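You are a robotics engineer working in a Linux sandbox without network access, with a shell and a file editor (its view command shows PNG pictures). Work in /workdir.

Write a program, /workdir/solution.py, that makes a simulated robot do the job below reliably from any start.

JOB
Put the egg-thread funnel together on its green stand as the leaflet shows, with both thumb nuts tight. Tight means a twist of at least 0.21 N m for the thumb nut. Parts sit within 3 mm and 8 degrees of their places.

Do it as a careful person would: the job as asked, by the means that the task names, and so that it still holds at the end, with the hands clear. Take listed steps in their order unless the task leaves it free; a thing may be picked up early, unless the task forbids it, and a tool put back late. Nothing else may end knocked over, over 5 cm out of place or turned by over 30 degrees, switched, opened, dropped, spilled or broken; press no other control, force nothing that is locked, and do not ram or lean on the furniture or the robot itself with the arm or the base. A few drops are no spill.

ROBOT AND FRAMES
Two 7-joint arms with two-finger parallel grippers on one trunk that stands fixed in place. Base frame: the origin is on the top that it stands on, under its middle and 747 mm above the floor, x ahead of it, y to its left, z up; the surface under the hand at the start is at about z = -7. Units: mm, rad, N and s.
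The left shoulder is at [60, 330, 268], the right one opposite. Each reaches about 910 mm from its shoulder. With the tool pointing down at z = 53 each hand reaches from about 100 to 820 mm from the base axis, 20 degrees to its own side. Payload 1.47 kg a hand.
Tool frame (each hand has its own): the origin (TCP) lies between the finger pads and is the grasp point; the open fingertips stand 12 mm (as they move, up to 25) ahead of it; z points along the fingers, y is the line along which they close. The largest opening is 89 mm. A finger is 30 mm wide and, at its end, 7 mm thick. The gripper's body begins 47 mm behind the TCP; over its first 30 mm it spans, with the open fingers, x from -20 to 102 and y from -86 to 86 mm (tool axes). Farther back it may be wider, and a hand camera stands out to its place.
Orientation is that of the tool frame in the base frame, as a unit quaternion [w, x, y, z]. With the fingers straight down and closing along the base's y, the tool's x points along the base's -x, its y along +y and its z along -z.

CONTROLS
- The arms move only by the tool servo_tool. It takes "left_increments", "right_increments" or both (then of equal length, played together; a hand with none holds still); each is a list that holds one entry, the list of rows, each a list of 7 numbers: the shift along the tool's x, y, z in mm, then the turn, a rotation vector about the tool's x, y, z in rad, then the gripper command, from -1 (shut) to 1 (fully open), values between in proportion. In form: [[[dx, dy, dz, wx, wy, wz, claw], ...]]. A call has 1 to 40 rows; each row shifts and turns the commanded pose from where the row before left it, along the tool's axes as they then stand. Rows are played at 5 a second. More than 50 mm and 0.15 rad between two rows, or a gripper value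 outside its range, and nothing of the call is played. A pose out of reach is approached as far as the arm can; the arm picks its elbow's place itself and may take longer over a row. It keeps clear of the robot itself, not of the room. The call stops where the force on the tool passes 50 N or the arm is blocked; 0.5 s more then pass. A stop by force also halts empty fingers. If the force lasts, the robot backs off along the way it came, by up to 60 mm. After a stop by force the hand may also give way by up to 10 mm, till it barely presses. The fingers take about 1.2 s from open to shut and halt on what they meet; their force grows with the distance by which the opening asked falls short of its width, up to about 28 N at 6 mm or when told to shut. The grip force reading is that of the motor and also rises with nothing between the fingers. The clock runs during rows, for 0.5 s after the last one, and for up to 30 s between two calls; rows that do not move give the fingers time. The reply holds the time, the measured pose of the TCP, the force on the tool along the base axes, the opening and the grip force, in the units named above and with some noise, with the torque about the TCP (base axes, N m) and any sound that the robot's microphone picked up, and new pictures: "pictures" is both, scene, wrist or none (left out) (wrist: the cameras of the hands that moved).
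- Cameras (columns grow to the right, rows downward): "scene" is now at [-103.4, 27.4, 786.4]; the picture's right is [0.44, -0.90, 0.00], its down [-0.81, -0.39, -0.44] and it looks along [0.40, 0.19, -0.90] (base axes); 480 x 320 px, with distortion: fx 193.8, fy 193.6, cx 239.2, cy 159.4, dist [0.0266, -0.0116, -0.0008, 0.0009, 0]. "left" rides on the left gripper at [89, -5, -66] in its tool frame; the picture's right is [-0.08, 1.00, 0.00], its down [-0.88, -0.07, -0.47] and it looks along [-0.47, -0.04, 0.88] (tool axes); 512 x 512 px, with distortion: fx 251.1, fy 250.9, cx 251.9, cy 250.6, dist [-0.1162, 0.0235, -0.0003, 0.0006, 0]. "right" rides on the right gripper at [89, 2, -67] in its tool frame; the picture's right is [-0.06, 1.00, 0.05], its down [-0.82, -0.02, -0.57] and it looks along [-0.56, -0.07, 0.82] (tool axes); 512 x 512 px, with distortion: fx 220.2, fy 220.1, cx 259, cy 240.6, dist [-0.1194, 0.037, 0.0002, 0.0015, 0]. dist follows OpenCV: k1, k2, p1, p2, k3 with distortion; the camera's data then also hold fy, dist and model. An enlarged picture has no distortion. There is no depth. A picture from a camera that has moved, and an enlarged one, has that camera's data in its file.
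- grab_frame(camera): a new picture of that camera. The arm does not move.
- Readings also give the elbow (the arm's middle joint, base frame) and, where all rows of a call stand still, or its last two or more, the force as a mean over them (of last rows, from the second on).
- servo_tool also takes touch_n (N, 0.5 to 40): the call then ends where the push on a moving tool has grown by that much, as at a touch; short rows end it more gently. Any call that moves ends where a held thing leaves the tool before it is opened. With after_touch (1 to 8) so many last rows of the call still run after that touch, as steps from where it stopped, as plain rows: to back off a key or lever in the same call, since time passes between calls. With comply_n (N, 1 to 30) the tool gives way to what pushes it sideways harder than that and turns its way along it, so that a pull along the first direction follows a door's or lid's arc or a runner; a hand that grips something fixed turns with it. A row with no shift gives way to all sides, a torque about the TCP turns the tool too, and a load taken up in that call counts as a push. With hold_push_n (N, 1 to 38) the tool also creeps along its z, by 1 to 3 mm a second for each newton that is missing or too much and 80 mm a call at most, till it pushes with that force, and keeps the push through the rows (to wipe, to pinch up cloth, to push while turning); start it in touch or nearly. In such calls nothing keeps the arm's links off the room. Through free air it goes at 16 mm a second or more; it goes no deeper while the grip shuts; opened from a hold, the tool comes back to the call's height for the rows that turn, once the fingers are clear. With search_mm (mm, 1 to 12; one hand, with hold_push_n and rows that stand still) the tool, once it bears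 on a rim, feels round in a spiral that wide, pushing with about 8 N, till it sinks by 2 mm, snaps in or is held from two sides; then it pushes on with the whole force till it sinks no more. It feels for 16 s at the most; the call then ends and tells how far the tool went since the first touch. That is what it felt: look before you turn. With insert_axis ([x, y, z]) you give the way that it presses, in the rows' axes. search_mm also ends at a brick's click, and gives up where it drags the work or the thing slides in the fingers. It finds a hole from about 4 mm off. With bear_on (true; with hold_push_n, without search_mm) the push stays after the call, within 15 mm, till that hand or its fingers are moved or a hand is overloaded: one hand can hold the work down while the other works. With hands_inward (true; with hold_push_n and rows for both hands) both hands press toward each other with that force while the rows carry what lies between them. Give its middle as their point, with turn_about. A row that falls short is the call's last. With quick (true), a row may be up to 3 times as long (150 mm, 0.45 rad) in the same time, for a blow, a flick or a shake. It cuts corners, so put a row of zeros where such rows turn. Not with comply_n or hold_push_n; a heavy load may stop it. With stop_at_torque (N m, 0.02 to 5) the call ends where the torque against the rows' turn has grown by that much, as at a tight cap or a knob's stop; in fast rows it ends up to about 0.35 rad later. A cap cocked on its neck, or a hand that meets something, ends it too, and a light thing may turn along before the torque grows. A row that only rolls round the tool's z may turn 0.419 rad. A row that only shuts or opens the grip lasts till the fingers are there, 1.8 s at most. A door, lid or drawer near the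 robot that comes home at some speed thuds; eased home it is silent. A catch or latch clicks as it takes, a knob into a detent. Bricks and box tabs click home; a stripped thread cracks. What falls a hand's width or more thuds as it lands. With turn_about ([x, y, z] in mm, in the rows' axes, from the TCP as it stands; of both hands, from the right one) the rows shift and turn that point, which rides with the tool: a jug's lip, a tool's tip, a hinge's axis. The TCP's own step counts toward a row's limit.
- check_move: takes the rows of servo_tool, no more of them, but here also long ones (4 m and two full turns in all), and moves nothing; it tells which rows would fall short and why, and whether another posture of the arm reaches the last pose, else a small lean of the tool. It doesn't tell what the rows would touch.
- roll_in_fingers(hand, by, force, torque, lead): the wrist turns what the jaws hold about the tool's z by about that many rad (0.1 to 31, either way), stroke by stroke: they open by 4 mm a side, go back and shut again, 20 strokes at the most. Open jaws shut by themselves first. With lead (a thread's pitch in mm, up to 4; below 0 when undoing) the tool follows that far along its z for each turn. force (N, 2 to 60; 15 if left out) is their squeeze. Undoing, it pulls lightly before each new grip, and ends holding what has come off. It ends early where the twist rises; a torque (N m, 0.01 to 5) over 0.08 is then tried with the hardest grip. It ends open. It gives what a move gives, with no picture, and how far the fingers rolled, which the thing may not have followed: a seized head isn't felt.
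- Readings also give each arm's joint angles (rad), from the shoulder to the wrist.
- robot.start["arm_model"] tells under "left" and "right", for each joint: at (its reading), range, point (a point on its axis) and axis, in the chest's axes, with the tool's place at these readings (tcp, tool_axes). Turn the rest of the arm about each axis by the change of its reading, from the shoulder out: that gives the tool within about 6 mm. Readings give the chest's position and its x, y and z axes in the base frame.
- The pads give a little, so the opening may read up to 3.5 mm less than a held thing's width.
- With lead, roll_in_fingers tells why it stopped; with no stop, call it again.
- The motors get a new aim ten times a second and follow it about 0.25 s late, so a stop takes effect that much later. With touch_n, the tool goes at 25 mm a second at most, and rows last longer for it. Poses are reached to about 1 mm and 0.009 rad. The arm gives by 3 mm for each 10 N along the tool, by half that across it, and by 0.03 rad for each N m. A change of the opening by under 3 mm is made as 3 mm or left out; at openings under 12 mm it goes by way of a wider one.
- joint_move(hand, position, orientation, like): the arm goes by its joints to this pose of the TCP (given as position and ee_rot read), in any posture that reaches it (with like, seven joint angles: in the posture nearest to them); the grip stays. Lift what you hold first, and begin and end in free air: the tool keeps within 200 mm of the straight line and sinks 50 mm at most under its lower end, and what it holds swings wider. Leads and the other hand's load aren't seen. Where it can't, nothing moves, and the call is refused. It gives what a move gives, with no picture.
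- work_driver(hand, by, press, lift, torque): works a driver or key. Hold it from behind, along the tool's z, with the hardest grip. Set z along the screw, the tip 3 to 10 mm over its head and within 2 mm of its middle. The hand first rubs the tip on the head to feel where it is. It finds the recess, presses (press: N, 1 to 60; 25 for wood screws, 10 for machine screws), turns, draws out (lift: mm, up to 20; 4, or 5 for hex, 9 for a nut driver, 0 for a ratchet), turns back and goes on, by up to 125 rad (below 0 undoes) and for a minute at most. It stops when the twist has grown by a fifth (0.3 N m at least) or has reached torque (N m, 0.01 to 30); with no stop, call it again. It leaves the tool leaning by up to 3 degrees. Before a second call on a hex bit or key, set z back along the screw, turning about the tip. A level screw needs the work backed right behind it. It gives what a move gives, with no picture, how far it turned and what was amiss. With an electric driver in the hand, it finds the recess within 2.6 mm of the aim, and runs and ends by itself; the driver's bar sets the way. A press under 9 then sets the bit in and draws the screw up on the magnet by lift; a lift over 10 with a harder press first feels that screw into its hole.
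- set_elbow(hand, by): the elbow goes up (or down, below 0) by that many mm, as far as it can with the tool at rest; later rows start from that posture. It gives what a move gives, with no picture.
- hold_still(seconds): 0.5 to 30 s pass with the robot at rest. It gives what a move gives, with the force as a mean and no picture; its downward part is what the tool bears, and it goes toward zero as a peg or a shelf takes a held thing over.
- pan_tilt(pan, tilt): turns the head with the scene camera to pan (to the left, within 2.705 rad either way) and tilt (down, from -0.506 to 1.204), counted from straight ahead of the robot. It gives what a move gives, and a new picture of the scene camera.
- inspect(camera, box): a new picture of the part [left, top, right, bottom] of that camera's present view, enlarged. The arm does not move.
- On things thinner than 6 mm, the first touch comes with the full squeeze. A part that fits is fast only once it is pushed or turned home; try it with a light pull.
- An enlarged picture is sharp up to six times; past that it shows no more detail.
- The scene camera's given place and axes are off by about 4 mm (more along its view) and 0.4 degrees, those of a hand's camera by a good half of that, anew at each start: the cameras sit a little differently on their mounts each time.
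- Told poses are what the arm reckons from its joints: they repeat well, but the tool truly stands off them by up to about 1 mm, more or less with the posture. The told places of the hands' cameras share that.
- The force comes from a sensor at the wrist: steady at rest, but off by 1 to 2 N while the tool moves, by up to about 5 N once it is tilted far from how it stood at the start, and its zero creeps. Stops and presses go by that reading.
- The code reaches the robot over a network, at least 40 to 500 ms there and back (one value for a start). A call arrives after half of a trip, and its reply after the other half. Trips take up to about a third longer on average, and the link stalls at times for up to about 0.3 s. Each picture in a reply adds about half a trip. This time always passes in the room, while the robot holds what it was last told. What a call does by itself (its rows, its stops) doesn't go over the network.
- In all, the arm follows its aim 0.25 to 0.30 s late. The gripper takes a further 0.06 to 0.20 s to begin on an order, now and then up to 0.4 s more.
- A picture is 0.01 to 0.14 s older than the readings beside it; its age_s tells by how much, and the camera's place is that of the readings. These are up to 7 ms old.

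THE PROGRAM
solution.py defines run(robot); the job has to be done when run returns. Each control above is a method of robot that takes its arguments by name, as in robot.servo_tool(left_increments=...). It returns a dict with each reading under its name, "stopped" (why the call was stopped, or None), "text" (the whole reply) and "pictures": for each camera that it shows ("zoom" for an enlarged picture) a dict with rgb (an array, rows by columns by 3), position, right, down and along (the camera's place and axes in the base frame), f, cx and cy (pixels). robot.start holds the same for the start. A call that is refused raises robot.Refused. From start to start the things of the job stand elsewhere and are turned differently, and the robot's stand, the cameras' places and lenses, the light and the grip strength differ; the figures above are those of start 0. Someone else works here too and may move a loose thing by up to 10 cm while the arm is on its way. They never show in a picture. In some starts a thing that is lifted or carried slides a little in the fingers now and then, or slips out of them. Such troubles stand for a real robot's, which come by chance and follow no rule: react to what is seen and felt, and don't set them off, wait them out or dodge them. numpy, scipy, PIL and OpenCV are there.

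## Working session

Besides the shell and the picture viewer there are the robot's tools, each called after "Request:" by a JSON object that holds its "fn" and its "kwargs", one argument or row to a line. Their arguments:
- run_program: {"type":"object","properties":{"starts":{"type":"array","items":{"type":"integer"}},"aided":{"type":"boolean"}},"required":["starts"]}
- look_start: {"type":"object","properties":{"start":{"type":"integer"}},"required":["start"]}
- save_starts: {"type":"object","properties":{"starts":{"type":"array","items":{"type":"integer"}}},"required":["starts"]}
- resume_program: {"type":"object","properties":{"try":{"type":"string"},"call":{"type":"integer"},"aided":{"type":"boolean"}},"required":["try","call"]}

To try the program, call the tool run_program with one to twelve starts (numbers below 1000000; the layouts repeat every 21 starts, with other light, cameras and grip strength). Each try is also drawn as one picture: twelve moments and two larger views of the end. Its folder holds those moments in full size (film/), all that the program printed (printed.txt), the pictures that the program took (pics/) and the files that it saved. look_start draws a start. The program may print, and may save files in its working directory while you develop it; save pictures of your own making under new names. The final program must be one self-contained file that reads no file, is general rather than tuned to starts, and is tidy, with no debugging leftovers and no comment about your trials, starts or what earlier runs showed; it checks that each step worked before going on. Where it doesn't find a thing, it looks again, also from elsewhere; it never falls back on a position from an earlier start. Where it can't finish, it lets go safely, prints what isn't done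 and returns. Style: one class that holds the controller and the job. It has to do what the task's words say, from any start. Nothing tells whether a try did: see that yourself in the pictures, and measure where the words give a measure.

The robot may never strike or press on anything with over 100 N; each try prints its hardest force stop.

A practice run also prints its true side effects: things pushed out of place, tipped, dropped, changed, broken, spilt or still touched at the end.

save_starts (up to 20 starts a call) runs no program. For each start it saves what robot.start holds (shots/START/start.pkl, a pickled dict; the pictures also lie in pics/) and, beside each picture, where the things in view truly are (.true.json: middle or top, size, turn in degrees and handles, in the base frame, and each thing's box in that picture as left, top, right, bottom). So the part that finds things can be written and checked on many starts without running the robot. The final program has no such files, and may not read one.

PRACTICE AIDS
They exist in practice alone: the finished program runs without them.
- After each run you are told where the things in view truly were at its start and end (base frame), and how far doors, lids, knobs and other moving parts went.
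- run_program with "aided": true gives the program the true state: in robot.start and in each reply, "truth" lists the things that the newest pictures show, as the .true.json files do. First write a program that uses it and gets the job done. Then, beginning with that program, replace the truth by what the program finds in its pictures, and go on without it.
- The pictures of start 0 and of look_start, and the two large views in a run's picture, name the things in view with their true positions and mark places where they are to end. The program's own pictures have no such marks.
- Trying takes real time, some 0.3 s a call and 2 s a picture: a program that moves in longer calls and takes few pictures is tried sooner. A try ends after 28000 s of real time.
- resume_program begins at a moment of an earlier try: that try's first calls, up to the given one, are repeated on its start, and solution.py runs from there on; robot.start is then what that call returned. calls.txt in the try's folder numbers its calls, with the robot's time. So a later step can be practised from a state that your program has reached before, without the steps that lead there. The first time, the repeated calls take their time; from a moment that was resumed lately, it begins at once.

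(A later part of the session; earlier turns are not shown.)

```bash
cd /workdir && ls && wc -l src/*.py && cat src/a_geometry.py src/b_arm.py src/c_things.py
```

```text
dev
mont.py
pics
runs
shots
solution.py
src
src_ctx3
start0
sub.py
  170 src/a_geometry.py
  151 src/b_arm.py
    4 src/build.py
  117 src/c_things.py
  135 src/d_sight.py
  135 src/e_fit.py
  246 src/f_motion.py
  103 src/g_find.py
  132 src/h_plan.py
  196 src/i_work.py
    4 src/z_run.py
 1393 total
"""Puts the egg-thread funnel together on its stand.

Every thing is a solid model that is found in the hand cameras' pictures by its colours and then
fitted to their edges. The same models keep the arms clear and show which grips will do.
Lengths are in mm, angles in rad, and a pose is a 4 x 4 matrix.
"""
import heapq
from collections import namedtuple
from contextlib import suppress
from itertools import islice
from types import SimpleNamespace

import cv2
import numpy as np
from scipy import ndimage
from scipy.spatial.transform import Rotation

HANDS = ("left", "right")
UP = np.array([0.0, 0.0, 1.0])


# Vectors and poses

def norm(v):
    return np.sqrt(dot(v, v))


def dot(a, b):
    return np.einsum("...i,...i", a, b)


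def unit(v):
    return v / np.maximum(norm(v), 1e-9)[..., None]


def cross(a, b):
    return a[..., [1, 2, 0]] * b[..., [2, 0, 1]] - a[..., [2, 0, 1]] * b[..., [1, 2, 0]]


def shift(x=0.0, y=0.0, z=0.0):
    """Poses that shift by these amounts, which may be arrays."""
    offset = np.stack(np.broadcast_arrays(x, y, z), -1)
    poses = np.tile(np.eye(4), offset.shape[:-1] + (1, 1))
    poses[..., :3, 3] = offset
    return poses


def turn(x=0.0, y=0.0, z=0.0):
    """Poses that turn by this rotation vector, whose parts may be arrays."""
    vector = np.stack(np.broadcast_arrays(x, y, z), -1)
    poses = np.tile(np.eye(4), vector.shape[:-1] + (1, 1))
    poses[..., :3, :3] = Rotation.from_rotvec(vector.reshape(-1, 3)).as_matrix().reshape(vector.shape + (3,))
    return poses


def inverse(pose):
    return np.linalg.inv(pose)


def turn_vector(pose):
    return Rotation.from_matrix(pose[..., :3, :3]).as_rotvec()


def placed(pose, points):
    return points @ np.swapaxes(pose[..., :3, :3], -1, -2) + pose[..., None, :3, 3]


def local(pose, points):
    return (points - pose[:3, 3]) @ pose[:3, :3]


def grid(*axes):
    """All combinations of these values, one flat array for each."""
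    return [values.ravel() for values in np.meshgrid(*axes, indexing="ij")]


# Solids: a shape is a list of bands, upright prisms with round corners that may flare or be holes

Band = namedtuple("Band", "length width corner z0 z1 x y flare hole drawn", defaults=(0, 0, 0, False, "01s"))


def disc(diameter, z0, z1, **more):
    return Band(diameter, diameter, diameter / 2, z0, z1, **more)


def band_distance(band, points):
    z = points[..., 2]
    flare = band.flare * np.clip((z - band.z0) / (band.z1 - band.z0), 0, 1) if band.flare else 0
    dx = np.abs(points[..., 0] - band.x) - band.length / 2 + band.corner
    dy = np.abs(points[..., 1] - band.y) - band.width / 2 + band.corner
    side = box_distance(dx, dy) - band.corner - flare
    return box_distance(side, np.maximum(band.z0 - z, z - band.z1))


def box_distance(a, b):
    return np.sqrt(np.maximum(a, 0) ** 2 + np.maximum(b, 0) ** 2) + np.minimum(np.maximum(a, b), 0)


def distance(shape, points, holes=False):
    """Signed distances of points from a shape, whose holes count as filled unless asked for."""
    gap = np.min([band_distance(band, points) for band in shape if not band.hole], axis=0)
    for band in shape:
        if holes and band.hole:
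            gap = np.maximum(gap, -band_distance(band._replace(z0=band.z0 - 1, z1=band.z1 + 1), points))
    return gap


def bounds(shape):
    middle = np.array([(band.x, band.y, (band.z0 + band.z1) / 2) for band in shape])
    half = np.array([(band.length, band.width, band.z1 - band.z0) for band in shape]) / 2
    half[:, :2] += [[max(band.flare, 0)] for band in shape]
    return (middle - half).min(0), (middle + half).max(0)


def rim(band, step):
    """Points round the foot of a band, and their outward normals."""
    straight = np.array([band.length, band.width]) / 2 - band.corner
    count = max(int(np.ceil(np.pi / 2 * band.corner / step)), 0 if straight.any() else 4)
    points, normals = [], []
    for k, side in enumerate(np.array([(1, 0), (0, 1), (-1, 0), (0, -1)])):
        along = np.array([-side[1], side[0]])
        half = abs(straight @ along)
        n = int(np.ceil(2 * half / step))
        run = ((2 * np.arange(n) + 1) / max(n, 1) - 1) * half
        angle = (k + (np.arange(count) + 0.5) / max(count, 1)) * np.pi / 2
        points += [side * straight + run[:, None] * along, np.tile((side + along) * straight, (count, 1))]
        normals += [np.tile(side, (n, 1)), np.c_[np.cos(angle), np.sin(angle)]]
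    normals = np.pad(np.vstack(normals), ((0, 0), (0, 1)))
    points = np.pad(np.vstack(points), ((0, 0), (0, 1))) + [band.x, band.y, band.z0]
    return points + band.corner * normals, normals


def skin(shape, step):
    """Points on the upper and lower rims of a shape's solid bands."""
    points = []
    for band in shape:
        if not band.hole:
            foot, normals = rim(band, step)
            points += [foot, foot + band.flare * normals + (band.z1 - band.z0) * UP]
    return np.vstack(points)


def clearance(balls, solids, horizon=60.0):
    """For each set of balls (sets, balls, xyz and radius) its least distance from the (shape, pose) pairs."""
    centres, radii = balls[..., :3].reshape(-1, 3), balls[..., 3].ravel()
    gaps = np.full(len(radii), horizon)
    low, high = centres.min(0) - radii.max() - horizon, centres.max(0) + radii.max() + horizon
    for shape, pose in solids:
        first, last = bounds(shape)
        middle = placed(pose, (first + last) / 2)[0]
        half = np.abs(pose[:3, :3]) @ (last - first) / 2
        if np.all(middle + half > low) and np.all(middle - half < high):
            reach = np.abs(centres - middle) - half
            near = np.flatnonzero(np.maximum(np.maximum(reach[:, 0], reach[:, 1]), reach[:, 2]) - radii < horizon)
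            gaps[near] = np.minimum(gaps[near], distance(shape, local(pose, centres[near])) - radii[near])
    return gaps.reshape(balls.shape[:-1]).min(-1)


def ball_clearance(balls, others):
    """For each set of balls its least distance from the other balls (one set for all, or one each)."""
    a, b = balls[..., :3], others[..., :3]
    squares = dot(a, a)[..., None] + dot(b, b)[..., None, :] - 2 * a @ np.swapaxes(b, -1, -2)
    return (np.sqrt(np.maximum(squares, 0)) - balls[..., 3:] - others[..., None, :, 3]).min((-1, -2))


def carried(poses, balls):
    centres = placed(poses, balls[:, :3])
    return np.concatenate([centres, np.broadcast_to(balls[:, 3:], centres.shape[:-1] + (1,))], -1)


# The arms

Chain = namedtuple("Chain", "shoulder first zero limits upper fore hand side bends")
JOINT_WEIGHTS = np.array([1, 1, 0.8, 0.8, 0.5, 0.6, 0.3])
EASY_BENDS = np.array([(-0.85, 2.15), (-0.5, 2.0), (-0.1, 1.65), (-0.7, 2.55), (-0.2, 2.2)])


def other_hand(hand):
    return HANDS[hand == "left"]


def twist(before, axis, after):
    return np.arctan2(dot(cross(axis, before), after), dot(before, after))


def spin(v, axis, angle):
    return np.cos(angle)[..., None] * v + np.sin(angle)[..., None] * cross(axis, v)


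def make_chain(model, chest):
    """An arm's lengths and joint zeros, and how it bends for each distance from shoulder to wrist."""
    points, axes = np.array(model["point"]) + chest, unit(np.array(model["axis"]))
    tool = np.array(model["tool_axes"])
    row = np.vstack([(1, 0, 0), axes, tool[0]])

    def link(along, across, offset):
        return np.array([axes[along], cross(axes[along], axes[across])]) @ offset

    chain = Chain(points[0], axes[0], np.array(model["at"]) - twist(row[:-2], row[1:-1], row[2:]),
                  np.array(model["range"]), link(2, 3, points[3] - points[0]), link(4, 3, points[4] - points[3]),
                  link(6, 5, np.array(model["tcp"]) + chest - points[4]), np.sign(axes[6] @ tool[2]), None)
    joints = np.zeros((200, 7))
    joints[:, 3] = np.linspace(chain.limits[3, 1], 0.42, 200)
    a, _, wrist, _ = forward(chain, joints)
    out = unit(wrist - chain.shoulder)
    aside = cross(a[4], out)
    return chain._replace(bends=[norm(wrist - chain.shoulder)] + [dot(a[i], v) for i in (3, 5) for v in (out, aside)])


def forward(chain, joints):
    """Joint axes (1 to 7), elbows, wrists and tool poses of these postures."""
    angles = np.atleast_2d(joints) - chain.zero
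    a = [np.tile(axis, (len(angles), 1)) for axis in ((1.0, 0.0, 0.0), chain.first)]
    for i in range(7):
        a.append(spin(a[i], a[i + 1], angles[:, i]))
    elbow = chain.shoulder + chain.upper[0] * a[3] + chain.upper[1] * cross(a[3], a[4])
    wrist = elbow + chain.fore[0] * a[5] + chain.fore[1] * cross(a[5], a[4])
    tool = shift(*(wrist + chain.hand[0] * a[7] + chain.hand[1] * cross(a[7], a[6])).T)
    tool[:, :3, :3] = np.stack([a[8], chain.side * cross(a[7], a[8]), chain.side * a[7]], -1)
    return a, elbow, wrist, tool


def postures(chain, tool):
    """Postures that reach a tool pose, spread over the last joint's range and round the elbow's circle."""
    a7, a8 = chain.side * tool[:3, 2], tool[:3, 0]

    def wrists(last):
        a6 = spin(a8, a7, chain.zero[6] - last)
        reach = tool[:3, 3] - chain.hand[0] * a7 - chain.hand[1] * cross(a7, a6) - chain.shoulder
        out = unit(reach)
        aside = a6 - dot(a6, out)[:, None] * out
        bend = [np.interp(norm(reach), chain.bends[0], part, np.nan, np.nan)[:, None] for part in chain.bends[1:]]
        return a6, out, unit(aside), bend, bend[2][:, 0] * dot(out, a6), bend[3][:, 0] * norm(aside)

    last, swivel = np.linspace(*chain.limits[6], 72), np.linspace(0.05, np.pi - 0.05, 21)
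    steady, swaying = wrists(last)[4:]
    misfit = steady[:, None] + swaying[:, None] * np.cos(swivel)
    i, j = np.nonzero(misfit[:-1] * misfit[1:] < 0)
    roots = last[i] + (last[1] - last[0]) * misfit[i, j] / (misfit[i, j] - misfit[i + 1, j])
    direct = np.abs(steady) < np.abs(swaying)
    last, swivel = np.r_[roots, last[direct]], np.r_[swivel[j], np.arccos(-steady[direct] / swaying[direct])]
    a6, out, aside, bend, _, _ = wrists(np.tile(last, 2))
    aside = spin(aside, out, np.r_[swivel, -swivel])
    a3, a5 = bend[0] * out + bend[1] * aside, bend[2] * out + bend[3] * aside
    a2 = unit(cross(chain.first, a3))
    row = np.concatenate([np.stack(np.broadcast_arrays((1, 0, 0), chain.first, way * a2, a3, cross(out, aside), a5, a6,
                                                       a7, a8), 1) for way in (1, -1)])
    middle = chain.limits.mean(1)
    joints = (twist(row[:, :-2], row[:, 1:-1], row[:, 2:]) + chain.zero - middle + np.pi) % (2 * np.pi) - np.pi + middle
    return joints[np.all((joints > chain.limits[:, 0]) & (joints < chain.limits[:, 1]), 1)]


def strain(chain, joints):
    """How far postures are from the easy ones, which have the elbow up and room in every joint."""
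    room = np.minimum(joints - chain.limits[:, 0], chain.limits[:, 1] - joints)
    cramped = np.maximum(0.25 - room, 0) ** 2 @ (20, 20, 20, 100, 20, 20, 20)
    return joints[:, 2] ** 2 + 0.25 * joints[:, 4] ** 2 + cramped


def unlike(chain, joints, like):
    """How much postures differ from another one, by the elbow's place and the wrist's joints."""
    moved = norm(forward(chain, joints)[1] - forward(chain, like)[1])
    return moved / 250 + norm((np.atleast_2d(joints) - like) * [0.15, 0.15, 0.15, 0, 0.5, 0.5, 0.5])


def nearest(chain, tool, like):
    """The posture for a tool pose that the arm would come to from a like one, or None."""
    joints = postures(chain, tool)
    cost = unlike(chain, joints, like)
    return joints[cost.argmin()] if np.any(cost < 1.2) else None


def easy_postures(sweep, lean, bend, tilt=0.0, roll=0.0):
    """Postures with the arm in an upright plane and the tool tilted in it from straight down."""
    return np.stack(np.broadcast_arrays(sweep, lean, 0, bend, 0, np.pi - lean - bend + tilt, roll), -1)


def arm_balls(chain, joints):
    """Balls round the column and upper arm, balls round the forearm and wrist, and the tool poses."""
    a, elbow, wrist, tool = forward(chain, joints)
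    a2, upper, a4, fore, a6, ahead = (chain.side * axis for axis in a[2:8])
    shoulder, flange = chain.shoulder + 0 * elbow, tool[:, :3, 3] - 150 * ahead
    inner = [(shoulder - drop * UP, 50) for drop in range(0, 280, 35)]
    inner += [(shoulder + 45 * a2, 52), (shoulder + 85 * a2, 50), (shoulder + 85 * a2 + 60 * upper, 48),
              (shoulder + 50 * a2 + 120 * upper, 48), (shoulder + 180 * upper, 48), (shoulder + 235 * upper, 48),
              (elbow, 50), (elbow - 70 * a4, 48), (elbow + 70 * a4, 48)]
    outer = [(wrist - 270 * fore, 70), (wrist - 200 * fore, 50), (wrist - 140 * fore, 46), (wrist - 80 * fore, 52),
             (wrist + 40 * a6, 42), (wrist - 40 * a6, 42), (wrist, 42),
             (flange - 97 * ahead, 44), (flange - 50 * ahead, 42), (flange - 5 * ahead, 40)]
    inner, outer = (np.stack([np.c_[centre, np.full(len(centre), radius)] for centre, radius in balls], 1)
                    for balls in (inner, outer))
    return inner, outer, tool


def fingertip(opening):
    """How far the fingertips stand ahead of the TCP."""
    return np.sqrt(55 ** 2 - (opening / 2 - 9) ** 2) - 29.9


def finger_balls(opening):
    """Small balls that fill both fingers, with points on their sharp edges, in the tool's frame."""
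    rows = [grid(np.linspace(-11.5, 11.5, 5), 3.5, np.linspace(3.5, 38, 7), 3.5),
            grid(np.linspace(-11.5, 11.5, 5), 8.5, np.linspace(17.5, 38, 4), 3.5),
            grid(np.linspace(-15, 15, 7), (0, 7), 0, 0), grid((-15, 15), (0, 7), (5, 10, 15), 0),
            grid((-8, 8), 11, 46, 8), grid((-6, 6), 19, 54, 8), grid((-6, 6), 26, 62, 9)]
    x, y, back, radius = np.concatenate(rows, 1)
    return np.vstack([np.c_[x, side * (opening / 2 + y), fingertip(opening) - back, radius] for side in (1, -1)])


def palm_balls(opening):
    """Balls round the gripper's knuckles and body, and last its camera, in the tool's frame."""
    knuckle = 48 + 0.3 * opening
    return np.array([(0, y, -58, 14) for y in (-knuckle, knuckle)] + [(0, y, -68, 22) for y in (-34, -12, 12, 34)]
                    + [(0, -26, -95, 32), (0, 26, -95, 32), (0, 0, -130, 44), (-36, 0, -92, 22),
                       (50, 0, -115, 20), (75, 0, -95, 18), (94, 0, -73, 20)], float)


def hand_balls(opening):
    return np.vstack([finger_balls(opening), palm_balls(opening)])


# The things: each has its origin in the middle of its underside and its length along x

Kind = namedtuple("Kind", "name shape colour grain rests grip", defaults=(None,))
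Grip = namedtuple("Grip", "width height depths yaws shifts pitches corners squeezed",
                  defaults=(2, (0, -10, 10, -25, 25), (0, 0.14, 0.3, 0.45, 0.6, -0.14, -0.3), (0,), 0))
Step = namedtuple("Step", "kind host seat entry drop")
Move = namedtuple("Move", "hand hold pose opening way joints cost")
HOVER, CLEAR = 81, 30
STUDS, SPOUT_HOLES = (-106, 106), (-46, -23, 0, 23, 46)
PINS = (55, 31), (55, -31), (-55, 31), (-55, -31), (79, 0), (-79, 0)


def strip(thickness):
    return [Band(244, 56, 15, 0, thickness)] + [disc(9, 0, thickness, x=x, hole=True) for x in STUDS]


def post(x):
    return [disc(32, 15, 18.5, x=x), disc(20, 18.5, 94, x=x), disc(20, 94, 95, x=x, flare=-1, drawn=""),
            disc(8, 95, 116.8, x=x, drawn="s"), disc(8, 116.8, 118, x=x, flare=-1.2, drawn="1")]


def pin(x, y):
    return [disc(6, 15, 19, x=x, y=y, drawn="s"), disc(6, 19, 23, x=x, y=y, flare=-1.6, drawn="1")]


FLAT = shift()
TABLE = Kind("table", [Band(820, 1290, 0, -30, 0)], "table", 30, [FLAT])
LEAFLET = Kind("leaflet", [Band(420, 297, 0, -1, 0, drawn="1")]
               + [Band(420, 260 - depth, 0, -depth, -1, y=25 - depth / 2, drawn="") for depth in (45, 90, 135, 180)],
               "pale", 24, [shift(z=132.5) @ turn(x=1.103)])
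STAND = Kind("stand", [Band(270, 110, 5, 4.5, 8.5), Band(266, 106, 4, 0, 15, drawn="")]
             + [band for x in STUDS for band in post(x)] + [band for place in PINS for band in pin(*place)],
             "green", 12, [FLAT])
RACK = Kind("spout rack", [Band(192, 52, 2, 0, 36)], "wood", 12, [FLAT, shift(z=26) @ turn(x=np.pi / 2)])
REST = Kind("plate rest", [Band(162, 140, 0, 0, 4, drawn="1")] + [Band(12, 140, 0, 4, 18, x=x, drawn="1") for x in (-75, 75)],
            "wood", 12, [FLAT])
PAN = Kind("drip pan", [Band(150, 54, 5, 0, 26), Band(145, 49, 0, 2.5, 26, hole=True, drawn="1")],
           "pale", 9, [FLAT], Grip(54, 17, (8, 2)))
PLATE = Kind("spout plate", strip(8) + [disc(9.4, 0, 8, x=x, hole=True) for x in SPOUT_HOLES],
             "pale", 9, [FLAT, shift(z=18)], Grip(56, 4, (8, 2.4)))
GASKET = Kind("gasket", strip(4) + [Band(120, 40, 0, 0, 4, hole=True)],
              "red", 9, [FLAT, shift(z=18)], Grip(56, 2, (5, 0.6), squeezed=52.5))
FUNNEL = Kind("funnel", strip(2) + [Band(125, 45, 3, 2, 60), Band(120, 40, 0, 0, 60, hole=True)],
              "copper", 9, [FLAT], Grip(45, 46, (11, 0)))
SIEVE = Kind("sieve", [Band(117, 37, 3, 0, 25, drawn="0"), Band(130, 50, 5, 25, 36),
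                       Band(114, 34, 0, 2, 36, hole=True, drawn="1")], "pale", 9, [FLAT], Grip(50, 30.5, (7, 3)))
LID = Kind("lid", [Band(112, 32, 2, 0, 7, drawn=""), Band(130, 50, 5, 7, 10), disc(20, 10, 29, drawn="s"),
                   disc(20, 29, 32, flare=-3)], "copper", 9, [FLAT], Grip(20, 22, (7, 3), 12, (0,), corners=(0, -7, 7)))
NUT = Kind("thumb nut", [disc(18, 0, 7, drawn="0s"), disc(29, 7, 18.5), disc(29, 18.5, 20, flare=-1.5, drawn="")],
           "black", 6, [FLAT], Grip(30, 14, (3,), 16, (0,), np.arange(-2, 5) * 0.2, (0, -7, 7)))
SPOUT = Kind("spout", [disc(3.2, 0, 21, flare=2.8, drawn="0s"), disc(8.8, 21, 30, drawn="s"), disc(16, 30, 41),
                       disc(11, 32, 41, hole=True, drawn="1")],
             "brass", 4.5, [shift(-20, 0, 1.7) @ turn(y=1.385), shift(-4, 0, 5.5) @ turn(y=0.17)],
             Grip(16, 35.5, (3.7,), 8, (0,), np.arange(-13, 14) * 0.135, (0, -6, 6, -10.4, 10.4)))
INVENTORY = [LEAFLET, STAND, GASKET, FUNNEL, PLATE, RACK, REST, PAN, SIEVE, LID] + 2 * [NUT] + 5 * [SPOUT]

# The leaflet's steps: a part's seat on its host, how far above it the part enters, and from how high it may slide home
STEPS = ([Step(PAN, STAND, shift(z=15), 103, 2), Step(PLATE, STAND, shift(z=95), 23, 3)]
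         + [Step(SPOUT, PLATE, shift(x, 0, -22), 30, 19) for x in SPOUT_HOLES]
         + [Step(GASKET, STAND, shift(z=103), 15, 12), Step(FUNNEL, STAND, shift(z=107), 11, 3)]
         + [Step(NUT, STAND, shift(x, 0, 109), 9, 11) for x in STUDS]
         + [Step(SIEVE, FUNNEL, shift(z=35), 25, 3), Step(LID, SIEVE, shift(z=29), 7, 2.5)])

# The least and the most brightness, warmth and greenness of each colour, counted from the table's
COLOURS = {"table": ((-0.3, -0.05, -0.03), (0.3, 0.05, 0.03)), "green": ((-1.1, -0.2, 0.1), (0.0, 0.25, 0.4)),
           "pale": ((-0.7, 0.22, -0.13), (0.7, 0.52, 0.07)), "black": ((-2.5, 0.05, -0.13), (-0.85, 0.4, 0.02)),
           "wood": ((-0.9, 0.62, -0.12), (0.3, 1.3, 0.12)), "copper": ((-1.7, 0.7, -0.35), (-0.25, 2.2, 0.15)),
           "red": ((-1.0, 0.85, -1.2), (-0.2, 2.4, -0.18)), "brass": ((-1.8, 0.45, 0.0), (-0.1, 1.5, 0.3))}

MAST = [disc(114, -20, 55), disc(80, 55, 95), Band(205, 62, 5, 90, 116, x=-28), Band(80, 44, 20, 116, 900, x=-40)]
MAST_BALLS = np.array([(0, 0, 15, 58), (45, 0, 100, 38), (0, 0, 85, 42), (-60, 0, 100, 40)]
                      + [(-25, 0, z, 28) for z in range(130, 700, 35)], float)
ARM_FOOT = [Band(172, 136, 0, -20, 0, x=-4), disc(126, 0, 12), Band(50, 56, 0, 10, 55, x=-70)]
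WALLS = [Band(3000, 1000, 0, -1000, 2000, y=1145), Band(1000, 3000, 0, -1000, 2000, x=930)]
GROUND = [Band(4000, 4000, 0, -1000, 0)]
TALLEST = 275


def make_thing(kind, pose):
    return SimpleNamespace(kind=kind, pose=pose, support=0.0, seated=False, lost=False, failed=[])


def middle(thing):
    return placed(thing.pose, np.mean(bounds(thing.kind.shape), 0))[0]


def is_round(kind):
    return kind is NUT or kind is SPOUT


def as_held(kind):
    """A kind of part as it is between the fingers, which make a soft one narrower."""
    share = (kind.grip.squeezed or kind.grip.width) / kind.grip.width
    return kind._replace(shape=[band._replace(width=share * band.width, corner=share * band.corner)
                                for band in kind.shape])


def levelled(kind, pose):
    """A round thing's pose, rolled about its axis till its y is level."""
    if is_round(kind) and pose[2, 2] < 0.999:
        return pose @ turn(z=np.arctan2(-pose[2, 1], -pose[2, 0]))
    return pose


def holds(grip):
    """Tool poses in a part's frame that grip it, and how much speaks against each."""
    x, yaw, pitch, corner, depth = grid(grip.shifts, np.linspace(0, 2 * np.pi, grip.yaws, False), grip.pitches,
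                                        grip.corners, grip.depths)
    poses = shift(x, 0, grip.height) @ turn(z=yaw) @ turn(x=np.pi) @ turn(y=pitch)
    return (poses @ shift(corner, 0, depth - fingertip(grip.width)),
            np.abs(x) / 20 + np.abs(corner) / 20 + (depth != grip.depths[0]) + np.abs(pitch))


def as_balls(kind):
    return np.pad(skin(kind.shape, 12), ((0, 0), (0, 1)))
```

```bash
cd /workdir && cat src/d_sight.py src/e_fit.py
```

```text
# Pictures

def camera_pose(picture):
    pose = shift(*picture["position"])
    pose[:3, :3] = Rotation.from_matrix(np.c_[picture["right"], picture["down"], picture["along"]]).as_matrix()
    return pose


def make_view(camera, picture, robot_balls=None, loads=()):
    """A picture in logarithmic colours, with its camera's data and the robot and its loads as they stood."""
    rgb = np.asarray(picture["rgb"], np.float32)
    return SimpleNamespace(camera=camera, eye=camera_pose(picture), balls=robot_balls, loads=list(loads),
                           focal=np.array([picture["f"], picture.get("fy", picture["f"])]),
                           middle=np.array([picture["cx"], picture["cy"]]),
                           lens=np.array(picture.get("dist", np.zeros(5)), float), size=np.array(rgb.shape[1::-1]),
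                           tone=cv2.GaussianBlur(np.log(rgb + 15), (0, 0), 0.8), hue=None, free=None)


def pixels(view, points):
    """Where points fall in a view; those behind the camera or far to its side fall outside."""
    seen = local(view.eye, points)
    x, y = (seen[..., i] / np.maximum(seen[..., 2], 1e-3) for i in (0, 1))
    k1, k2, p1, p2, _ = view.lens
    square = np.minimum(x * x + y * y, 3.5)
    gain = 1 + k1 * square + k2 * square ** 2 + 2 * p1 * y + 2 * p2 * x
    return np.stack([x * gain + p2 * square, y * gain + p1 * square], -1) * view.focal + view.middle


def in_picture(view, uv, margin=3):
    return np.all((uv > margin) & (uv < view.size - 1 - margin), -1)


def sample(image, uv):
    uv = np.clip(uv, -9, 999).astype(np.float32)
    return cv2.remap(image, uv[..., 0], uv[..., 1], cv2.INTER_LINEAR, borderMode=cv2.BORDER_REPLICATE)


def behind_balls(eye, points, balls, margin=0.0):
    """Which of the points the balls hide from the eye."""
    centres = balls[:, :3] - eye
    along = unit(points - eye) @ centres.T
    return np.any((along > 0) & (along < norm(points - eye)[:, None])
                  & (dot(centres, centres) - along ** 2 < (balls[:, 3] + margin) ** 2), 1)


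def sight_lines(view, step):
    """Directions through the middles of a view's blocks of step x step pixels."""
    v, u = np.meshgrid(*(np.arange((step - 1) / 2, n, step) for n in view.size[::-1]), indexing="ij")
    matrix = np.array([[view.focal[0], 0, view.middle[0]], [0, view.focal[1], view.middle[1]], [0, 0, 1]])
    flat = cv2.undistortPoints(np.stack([u, v], -1).reshape(-1, 1, 2), matrix, view.lens).reshape(u.shape + (2,))
    return unit(np.dstack([flat, np.ones(u.shape)])) @ view.eye[:3, :3].T


# Finding things by colour

def read_colours(view, table):
    """Gives a view its hues, counted from the table's, and marks the pixels that the robot leaves free."""
    lines, eye = sight_lines(view, 4), view.eye[:3, 3]
    free = ~behind_balls(eye, eye + 3000 * lines.reshape(-1, 3), view.balls, 2).reshape(lines.shape[:2])
    ground = local(table, eye + lines * ((table[2, 3] - eye[2]) / np.minimum(lines[..., 2:], -1e-3)))
    view.hue = view.tone @ np.float32([[1 / 3, 1, -0.5], [1 / 3, 0, 1], [1 / 3, -1, -0.5]])
    top = cv2.resize(view.hue, free.shape[::-1], interpolation=cv2.INTER_AREA)[free & (distance(TABLE.shape, ground) < 1)]
    view.free = cv2.resize(np.float32(free * (len(top) > 200)), view.size, interpolation=cv2.INTER_NEAREST)
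    if len(top) > 200:
        usual = np.median(top[top[:, 1] <= np.median(top[:, 1])], 0)
        for _ in range(5):
            usual = np.average(top, 0, np.exp(-np.sum(((top - usual) / (0.4, 0.15, 0.08)) ** 2, 1)) + 1e-9)
        view.hue -= np.float32(usual)


def cover(views, shape, pose):
    """Takes the pixels that a known solid fills out of the search."""
    for view in views:
        for band in shape:
            uv = pixels(view, placed(pose, skin([band._replace(hole=False)], 20)))
            if in_picture(view, uv, -50).any():
                outline = cv2.convexHull(np.int32(np.clip(uv, -5000, 5000).round()))
                cv2.polylines(cv2.fillConvexPoly(view.free, outline, 0), [outline], True, 0, 2)


def colour_layer(colour, views, points):
    """How much of a colour the views show at a sheet of points, on average."""
    total, weight = np.zeros((2,) + points.shape[:2], np.float32)
    low, high = np.float32(COLOURS[colour])
    for view in views:
        excess = (view.hue - np.clip(view.hue, low, high)) / np.float32([0.25, 0.1, 0.05])
        uv = pixels(view, points)
        share = sample(view.free, uv) * in_picture(view, uv)
        total += share * sample(np.exp(-dot(excess, excess)), uv)
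        weight += share
    return (total + 0.02) / (weight + 0.1)


def footprint(shape, rest, grain, count=70):
    """Points on top of a resting shape, close to its outline, and as many just outside it."""
    cell, shape = grain / 3, [band for band in shape if band.drawn]
    corners = placed(rest, skin(shape, grain))
    low, high = corners.min(0) - [2 * grain, 2 * grain, 0], corners.max(0) + [2 * grain, 2 * grain, 0]
    axes = [np.linspace(a, b, int((b - a) / cell) + 2) for a, b in zip(low, high)]
    points = np.stack(np.meshgrid(*axes, indexing="ij"), -1)
    solid = distance(shape, local(rest, points), holes=True) < cell / 4
    covered, top = solid.any(2), np.max(solid * (points[..., 2] - low[2]), 2) + low[2]
    outline = ndimage.binary_fill_holes(covered)
    nearest = ndimage.distance_transform_edt(~covered, return_indices=True)[1]
    points = np.dstack([points[:, :, 0, :2], top[tuple(nearest)]])
    depth, away = ndimage.distance_transform_edt(outline), ndimage.distance_transform_edt(~outline)
    pick = np.random.default_rng(0).choice
    return pick(points[covered & (depth <= 5)], count), pick(points[(away > 1) & (away <= 5)], count)


def search(kind, rest, views, area, reach, count):
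    """The likeliest poses of a resting thing by its colour in all views, within reach along an area's x and y."""
    cell = kind.grain / 3
    points = np.vstack(footprint(kind.shape, rest, kind.grain))
    signs = np.repeat([2, -2], len(points) // 2) / len(points)
    heights = np.round(points[:, 2] / kind.grain) * kind.grain
    radius = norm(points[:, :2]).max()
    pad = int(radius / cell) + 2
    rows, columns = (2 * np.array(reach) / cell).astype(int) + 1
    corner = area @ shift(-reach[0], -reach[1])
    x, y = np.meshgrid(cell * np.arange(-pad, rows + pad), cell * np.arange(-pad, columns + pad), indexing="ij")
    layers = {z: colour_layer(kind.colour, views, placed(corner, np.dstack([x, y, 0 * x + z]))) for z in set(heights)}
    best, best_yaw = np.full((rows, columns), -1, np.float32), np.zeros((rows, columns))
    for yaw in np.arange(0, 2 * np.pi, kind.grain / radius):
        score = np.zeros((rows, columns), np.float32)
        offsets = np.round(placed(turn(z=yaw), points)[:, :2] / cell).astype(int) + pad
        for (i, j), z, sign in zip(offsets, heights, signs):
            score += np.float32(sign) * layers[z][i:i + rows, j:j + columns]
        best_yaw[score > best] = yaw
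        best = np.maximum(best, score)
    peaks = np.argwhere((best == ndimage.maximum_filter(best, 7)) & (best > 0.1))
    peaks = sorted(map(tuple, peaks), key=lambda peak: -best[peak])[:count]
    return [(best[i, j], corner @ shift(cell * i, cell * j) @ turn(z=best_yaw[i, j]) @ rest) for i, j in peaks]


# Fitting things to edges

# How far a thing is likely to be off along and about three axes
RESTING = np.array([6, 6, 0.3, 0.002, 0.002, 0.15])
LEVEL = np.array([6, 6, 3, 0.002, 0.002, 0.15])
LOOSE = np.array([6, 6, 3, 0.1, 0.1, 0.15])
STANDING = np.array([3, 3, 0.7, 0.002, 0.002, 0.02])
SEATED = np.array([1, 1, 3, 0.02, 0.02, 0.01])
HELD = np.array([3, 0.7, 2, 0.015, 0.05, 0.03])


def hidden(shape, points, eye):
    """Which of the points a shape hides from the eye."""
    way = eye - points + 1e-9
    ends = (np.array(bounds(shape))[:, None] - points) / way
    first, last = np.maximum(ends.min(0).max(1), 0.7 / norm(way)), np.minimum(ends.max(0).min(1), 1)
    crossed = first < last
    if crossed.any():
        along = first[crossed, None] + (last - first)[crossed, None] * np.linspace(0, 1, 32) ** 1.5
        probes = points[crossed, None] + along[..., None] * way[crossed, None]
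        crossed[crossed] = np.any(distance(shape, probes, holes=True) < -0.3, 1)
    return crossed


def edges(shape, eye, step, pixel):
    """Points on those edges of a shape that face the eye, and their tangents."""
    found = []
    for band in shape:
        height, axis = band.z1 - band.z0, eye[:2] - (band.x, band.y)
        foot, normal = rim(band, step)
        rise, tangent = band.flare * normal + height * UP, cross(UP, normal)
        wall_seen = (dot(normal - UP * band.flare / height, eye - foot) > 0) != band.hole
        apart = np.abs(dot(rise, unit(cross(tangent, eye - foot)))) > 3 * pixel
        for end, points, face_seen in (("0", foot, eye[2] < band.z0), ("1", foot + rise, eye[2] > band.z1)):
            keep = (end in band.drawn) & ((wall_seen != face_seen) | wall_seen & (apart | band.hole))
            found.append((points[keep], tangent[keep]))
        lean = (band.corner + band.flare * (eye[2] - band.z0) / height) / norm(axis)
        if "s" in band.drawn and band.length == 2 * band.corner and not band.hole and abs(lean) < 1:
            share = np.linspace(0, 1, 2 * max(2, int(height / step)) + 1)[1::2, None]
            for angle in np.arctan2(axis[1], axis[0]) + np.array([1, -1]) * np.arccos(lean):
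                normal = np.array([np.cos(angle), np.sin(angle), 0])
                rise = band.flare * normal + height * UP
                found.append(((band.x, band.y, band.z0) + band.corner * normal + share * rise, unit(rise) + 0 * share))
    return [np.concatenate(part) for part in zip(*found)]


def visible_edges(view, thing, scene):
    """Points and tangents of the edges of a thing that neither it, the robot nor the (shape, pose) pairs hide."""
    shape, eye = thing.kind.shape, view.eye[:3, 3]
    pixel = norm(eye - middle(thing)) / view.focal[0]
    step = max(np.ptp(bounds(shape), axis=0).max() / 70, 2.5 * pixel)
    points, tangents = edges(shape, local(thing.pose, eye), step, pixel)
    points, tangents = placed(thing.pose, points), tangents @ thing.pose[:3, :3].T
    keep = in_picture(view, pixels(view, points), 5) & ~behind_balls(eye, points, view.balls, 1)
    for shape, pose in [(shape, thing.pose)] + view.loads + scene:
        if keep.any():
            keep[keep] = ~hidden(shape, local(pose, points[keep]), local(pose, eye))
    return points[keep], tangents[keep]


def steps_across(view, points, tangents, spread):
    """For each edge point: pixels across its edge per mm, and offsets and strengths of nearby steps in colour."""
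    uv = pixels(view, points)
    along = unit(pixels(view, points + 0.1 * tangents) - uv)
    across = along[:, ::-1] * (1, -1)
    slope = np.stack([dot(pixels(view, points + 0.1 * axis) - uv, across) / 0.1 for axis in np.eye(3)], -1)
    width = max(spread * np.median(norm(slope)), 0.9)
    offsets = np.arange(-int(5 * width) - 4, int(5 * width) + 5) / 2
    line = uv[:, None] + offsets[:, None] * across[:, None]
    before, profile, after = (sample(view.tone, line + side * along[:, None]) for side in (-1.2, 0, 1.2))
    profile = (before + profile + after) / 3
    change = norm(profile[:, 2:] - profile[:, :-2])
    a, b, c = change[:, :-2], change[:, 1:-1], change[:, 2:]
    strength = np.where((b > a) & (b >= c), np.maximum(b - 0.5 * norm(after - before)[:, 2:-2], 0), 0)
    offsets = offsets[2:-2] + 0.25 * (a - c) / np.minimum(a - 2 * b + c, -1e-9)
    best = np.argsort(-strength, 1)[:, :4]
    return slope, np.take_along_axis(offsets, best, 1), np.take_along_axis(strength, best, 1), width


def twists(points, slope, centre, axes):
    """Pixels that edge points move for shifts along and turns about axes through a centre."""
    return np.c_[slope @ axes, cross(points - centre, slope) @ axes]


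def fit(things, views, scene, slack, spreads, axes=np.eye(3), mount_slack=1e-6):
    """Moves things, within their slack along and about the axes, till their edges lie on those in the views.

    Each spread is one round's reach in mm. Sets each thing's support, the share of its edges that were
    found, and returns by how much the hand cameras seem to sit off their assumed places.
    """
    count = len(things) + len(HANDS)
    stiffness = np.r_[np.resize(slack, 6 * len(things)), np.resize(mount_slack, 12)] ** -2.0
    total, errors = np.zeros(6 * count), {hand: shift() for hand in HANDS}
    for spread in spreads:
        terms = []
        for i, thing in enumerate(things):
            others = scene + [(other.kind.shape, other.pose) for other in things if other is not thing]
            for view in views:
                points, tangents = visible_edges(view, thing, others) if in_sight(view, thing) else ((), ())
                if len(points) > 3:
                    slope, *steps = steps_across(view, points, tangents, spread)
                    columns = np.r_[6 * i + np.arange(6), 6 * (len(things) + HANDS.index(view.camera)) + np.arange(6)]
                    terms.append((i, columns, *steps, np.c_[twists(points, slope, middle(thing), axes),
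                                                            -twists(points, slope, view.eye[:3, 3], view.eye[:3, :3])]))
        change = np.zeros(6 * count)
        for _ in range(4):
            matrix, pull, found = np.diag(stiffness), -stiffness * (total + change), np.zeros((2, len(things)))
            for i, columns, offsets, strengths, width, moves in terms:
                misses = offsets - (moves @ change[columns])[:, None]
                weights = strengths ** 2 / (strengths ** 2 + 0.05 ** 2) * np.exp(-0.5 * (misses / width) ** 2)
                best = np.arange(len(misses)), np.argmax(weights * np.sqrt(strengths), 1)
                weighted = moves.T * weights[best] * 0.3 / (width ** 2 + 1)
                matrix[np.ix_(columns, columns)] += weighted @ moves
                pull[columns] += weighted @ misses[best]
                found[:, i] += weights[best].sum(), len(misses)
            change += np.linalg.solve(matrix, pull)
        total += change
        for thing, step, support in zip(things, change.reshape(-1, 6), found[0] / (found[1] + 5)):
            centre = middle(thing)
            thing.pose = shift(*centre + axes @ step[:3]) @ turn(*axes @ step[3:]) @ shift(*-centre) @ thing.pose
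            thing.support = support
        for hand, step in zip(HANDS, change.reshape(-1, 6)[len(things):]):
            errors[hand] = errors[hand] @ shift(*step[:3]) @ turn(*step[3:])
            for view in views:
                view.eye = view.eye @ shift(*step[:3]) @ turn(*step[3:]) if view.camera == hand else view.eye
    return errors


def in_sight(view, thing):
    """Whether a view may show a thing, and not from too flat an angle."""
    size, way = norm(np.ptp(bounds(thing.kind.shape), axis=0)) / 2, view.eye[:3, 3] - middle(thing)
    near = in_picture(view, pixels(view, middle(thing)), -size * view.focal[0] / norm(way))
    return near and (norm(way) < 350 or unit(way)[2] > 0.6)
```

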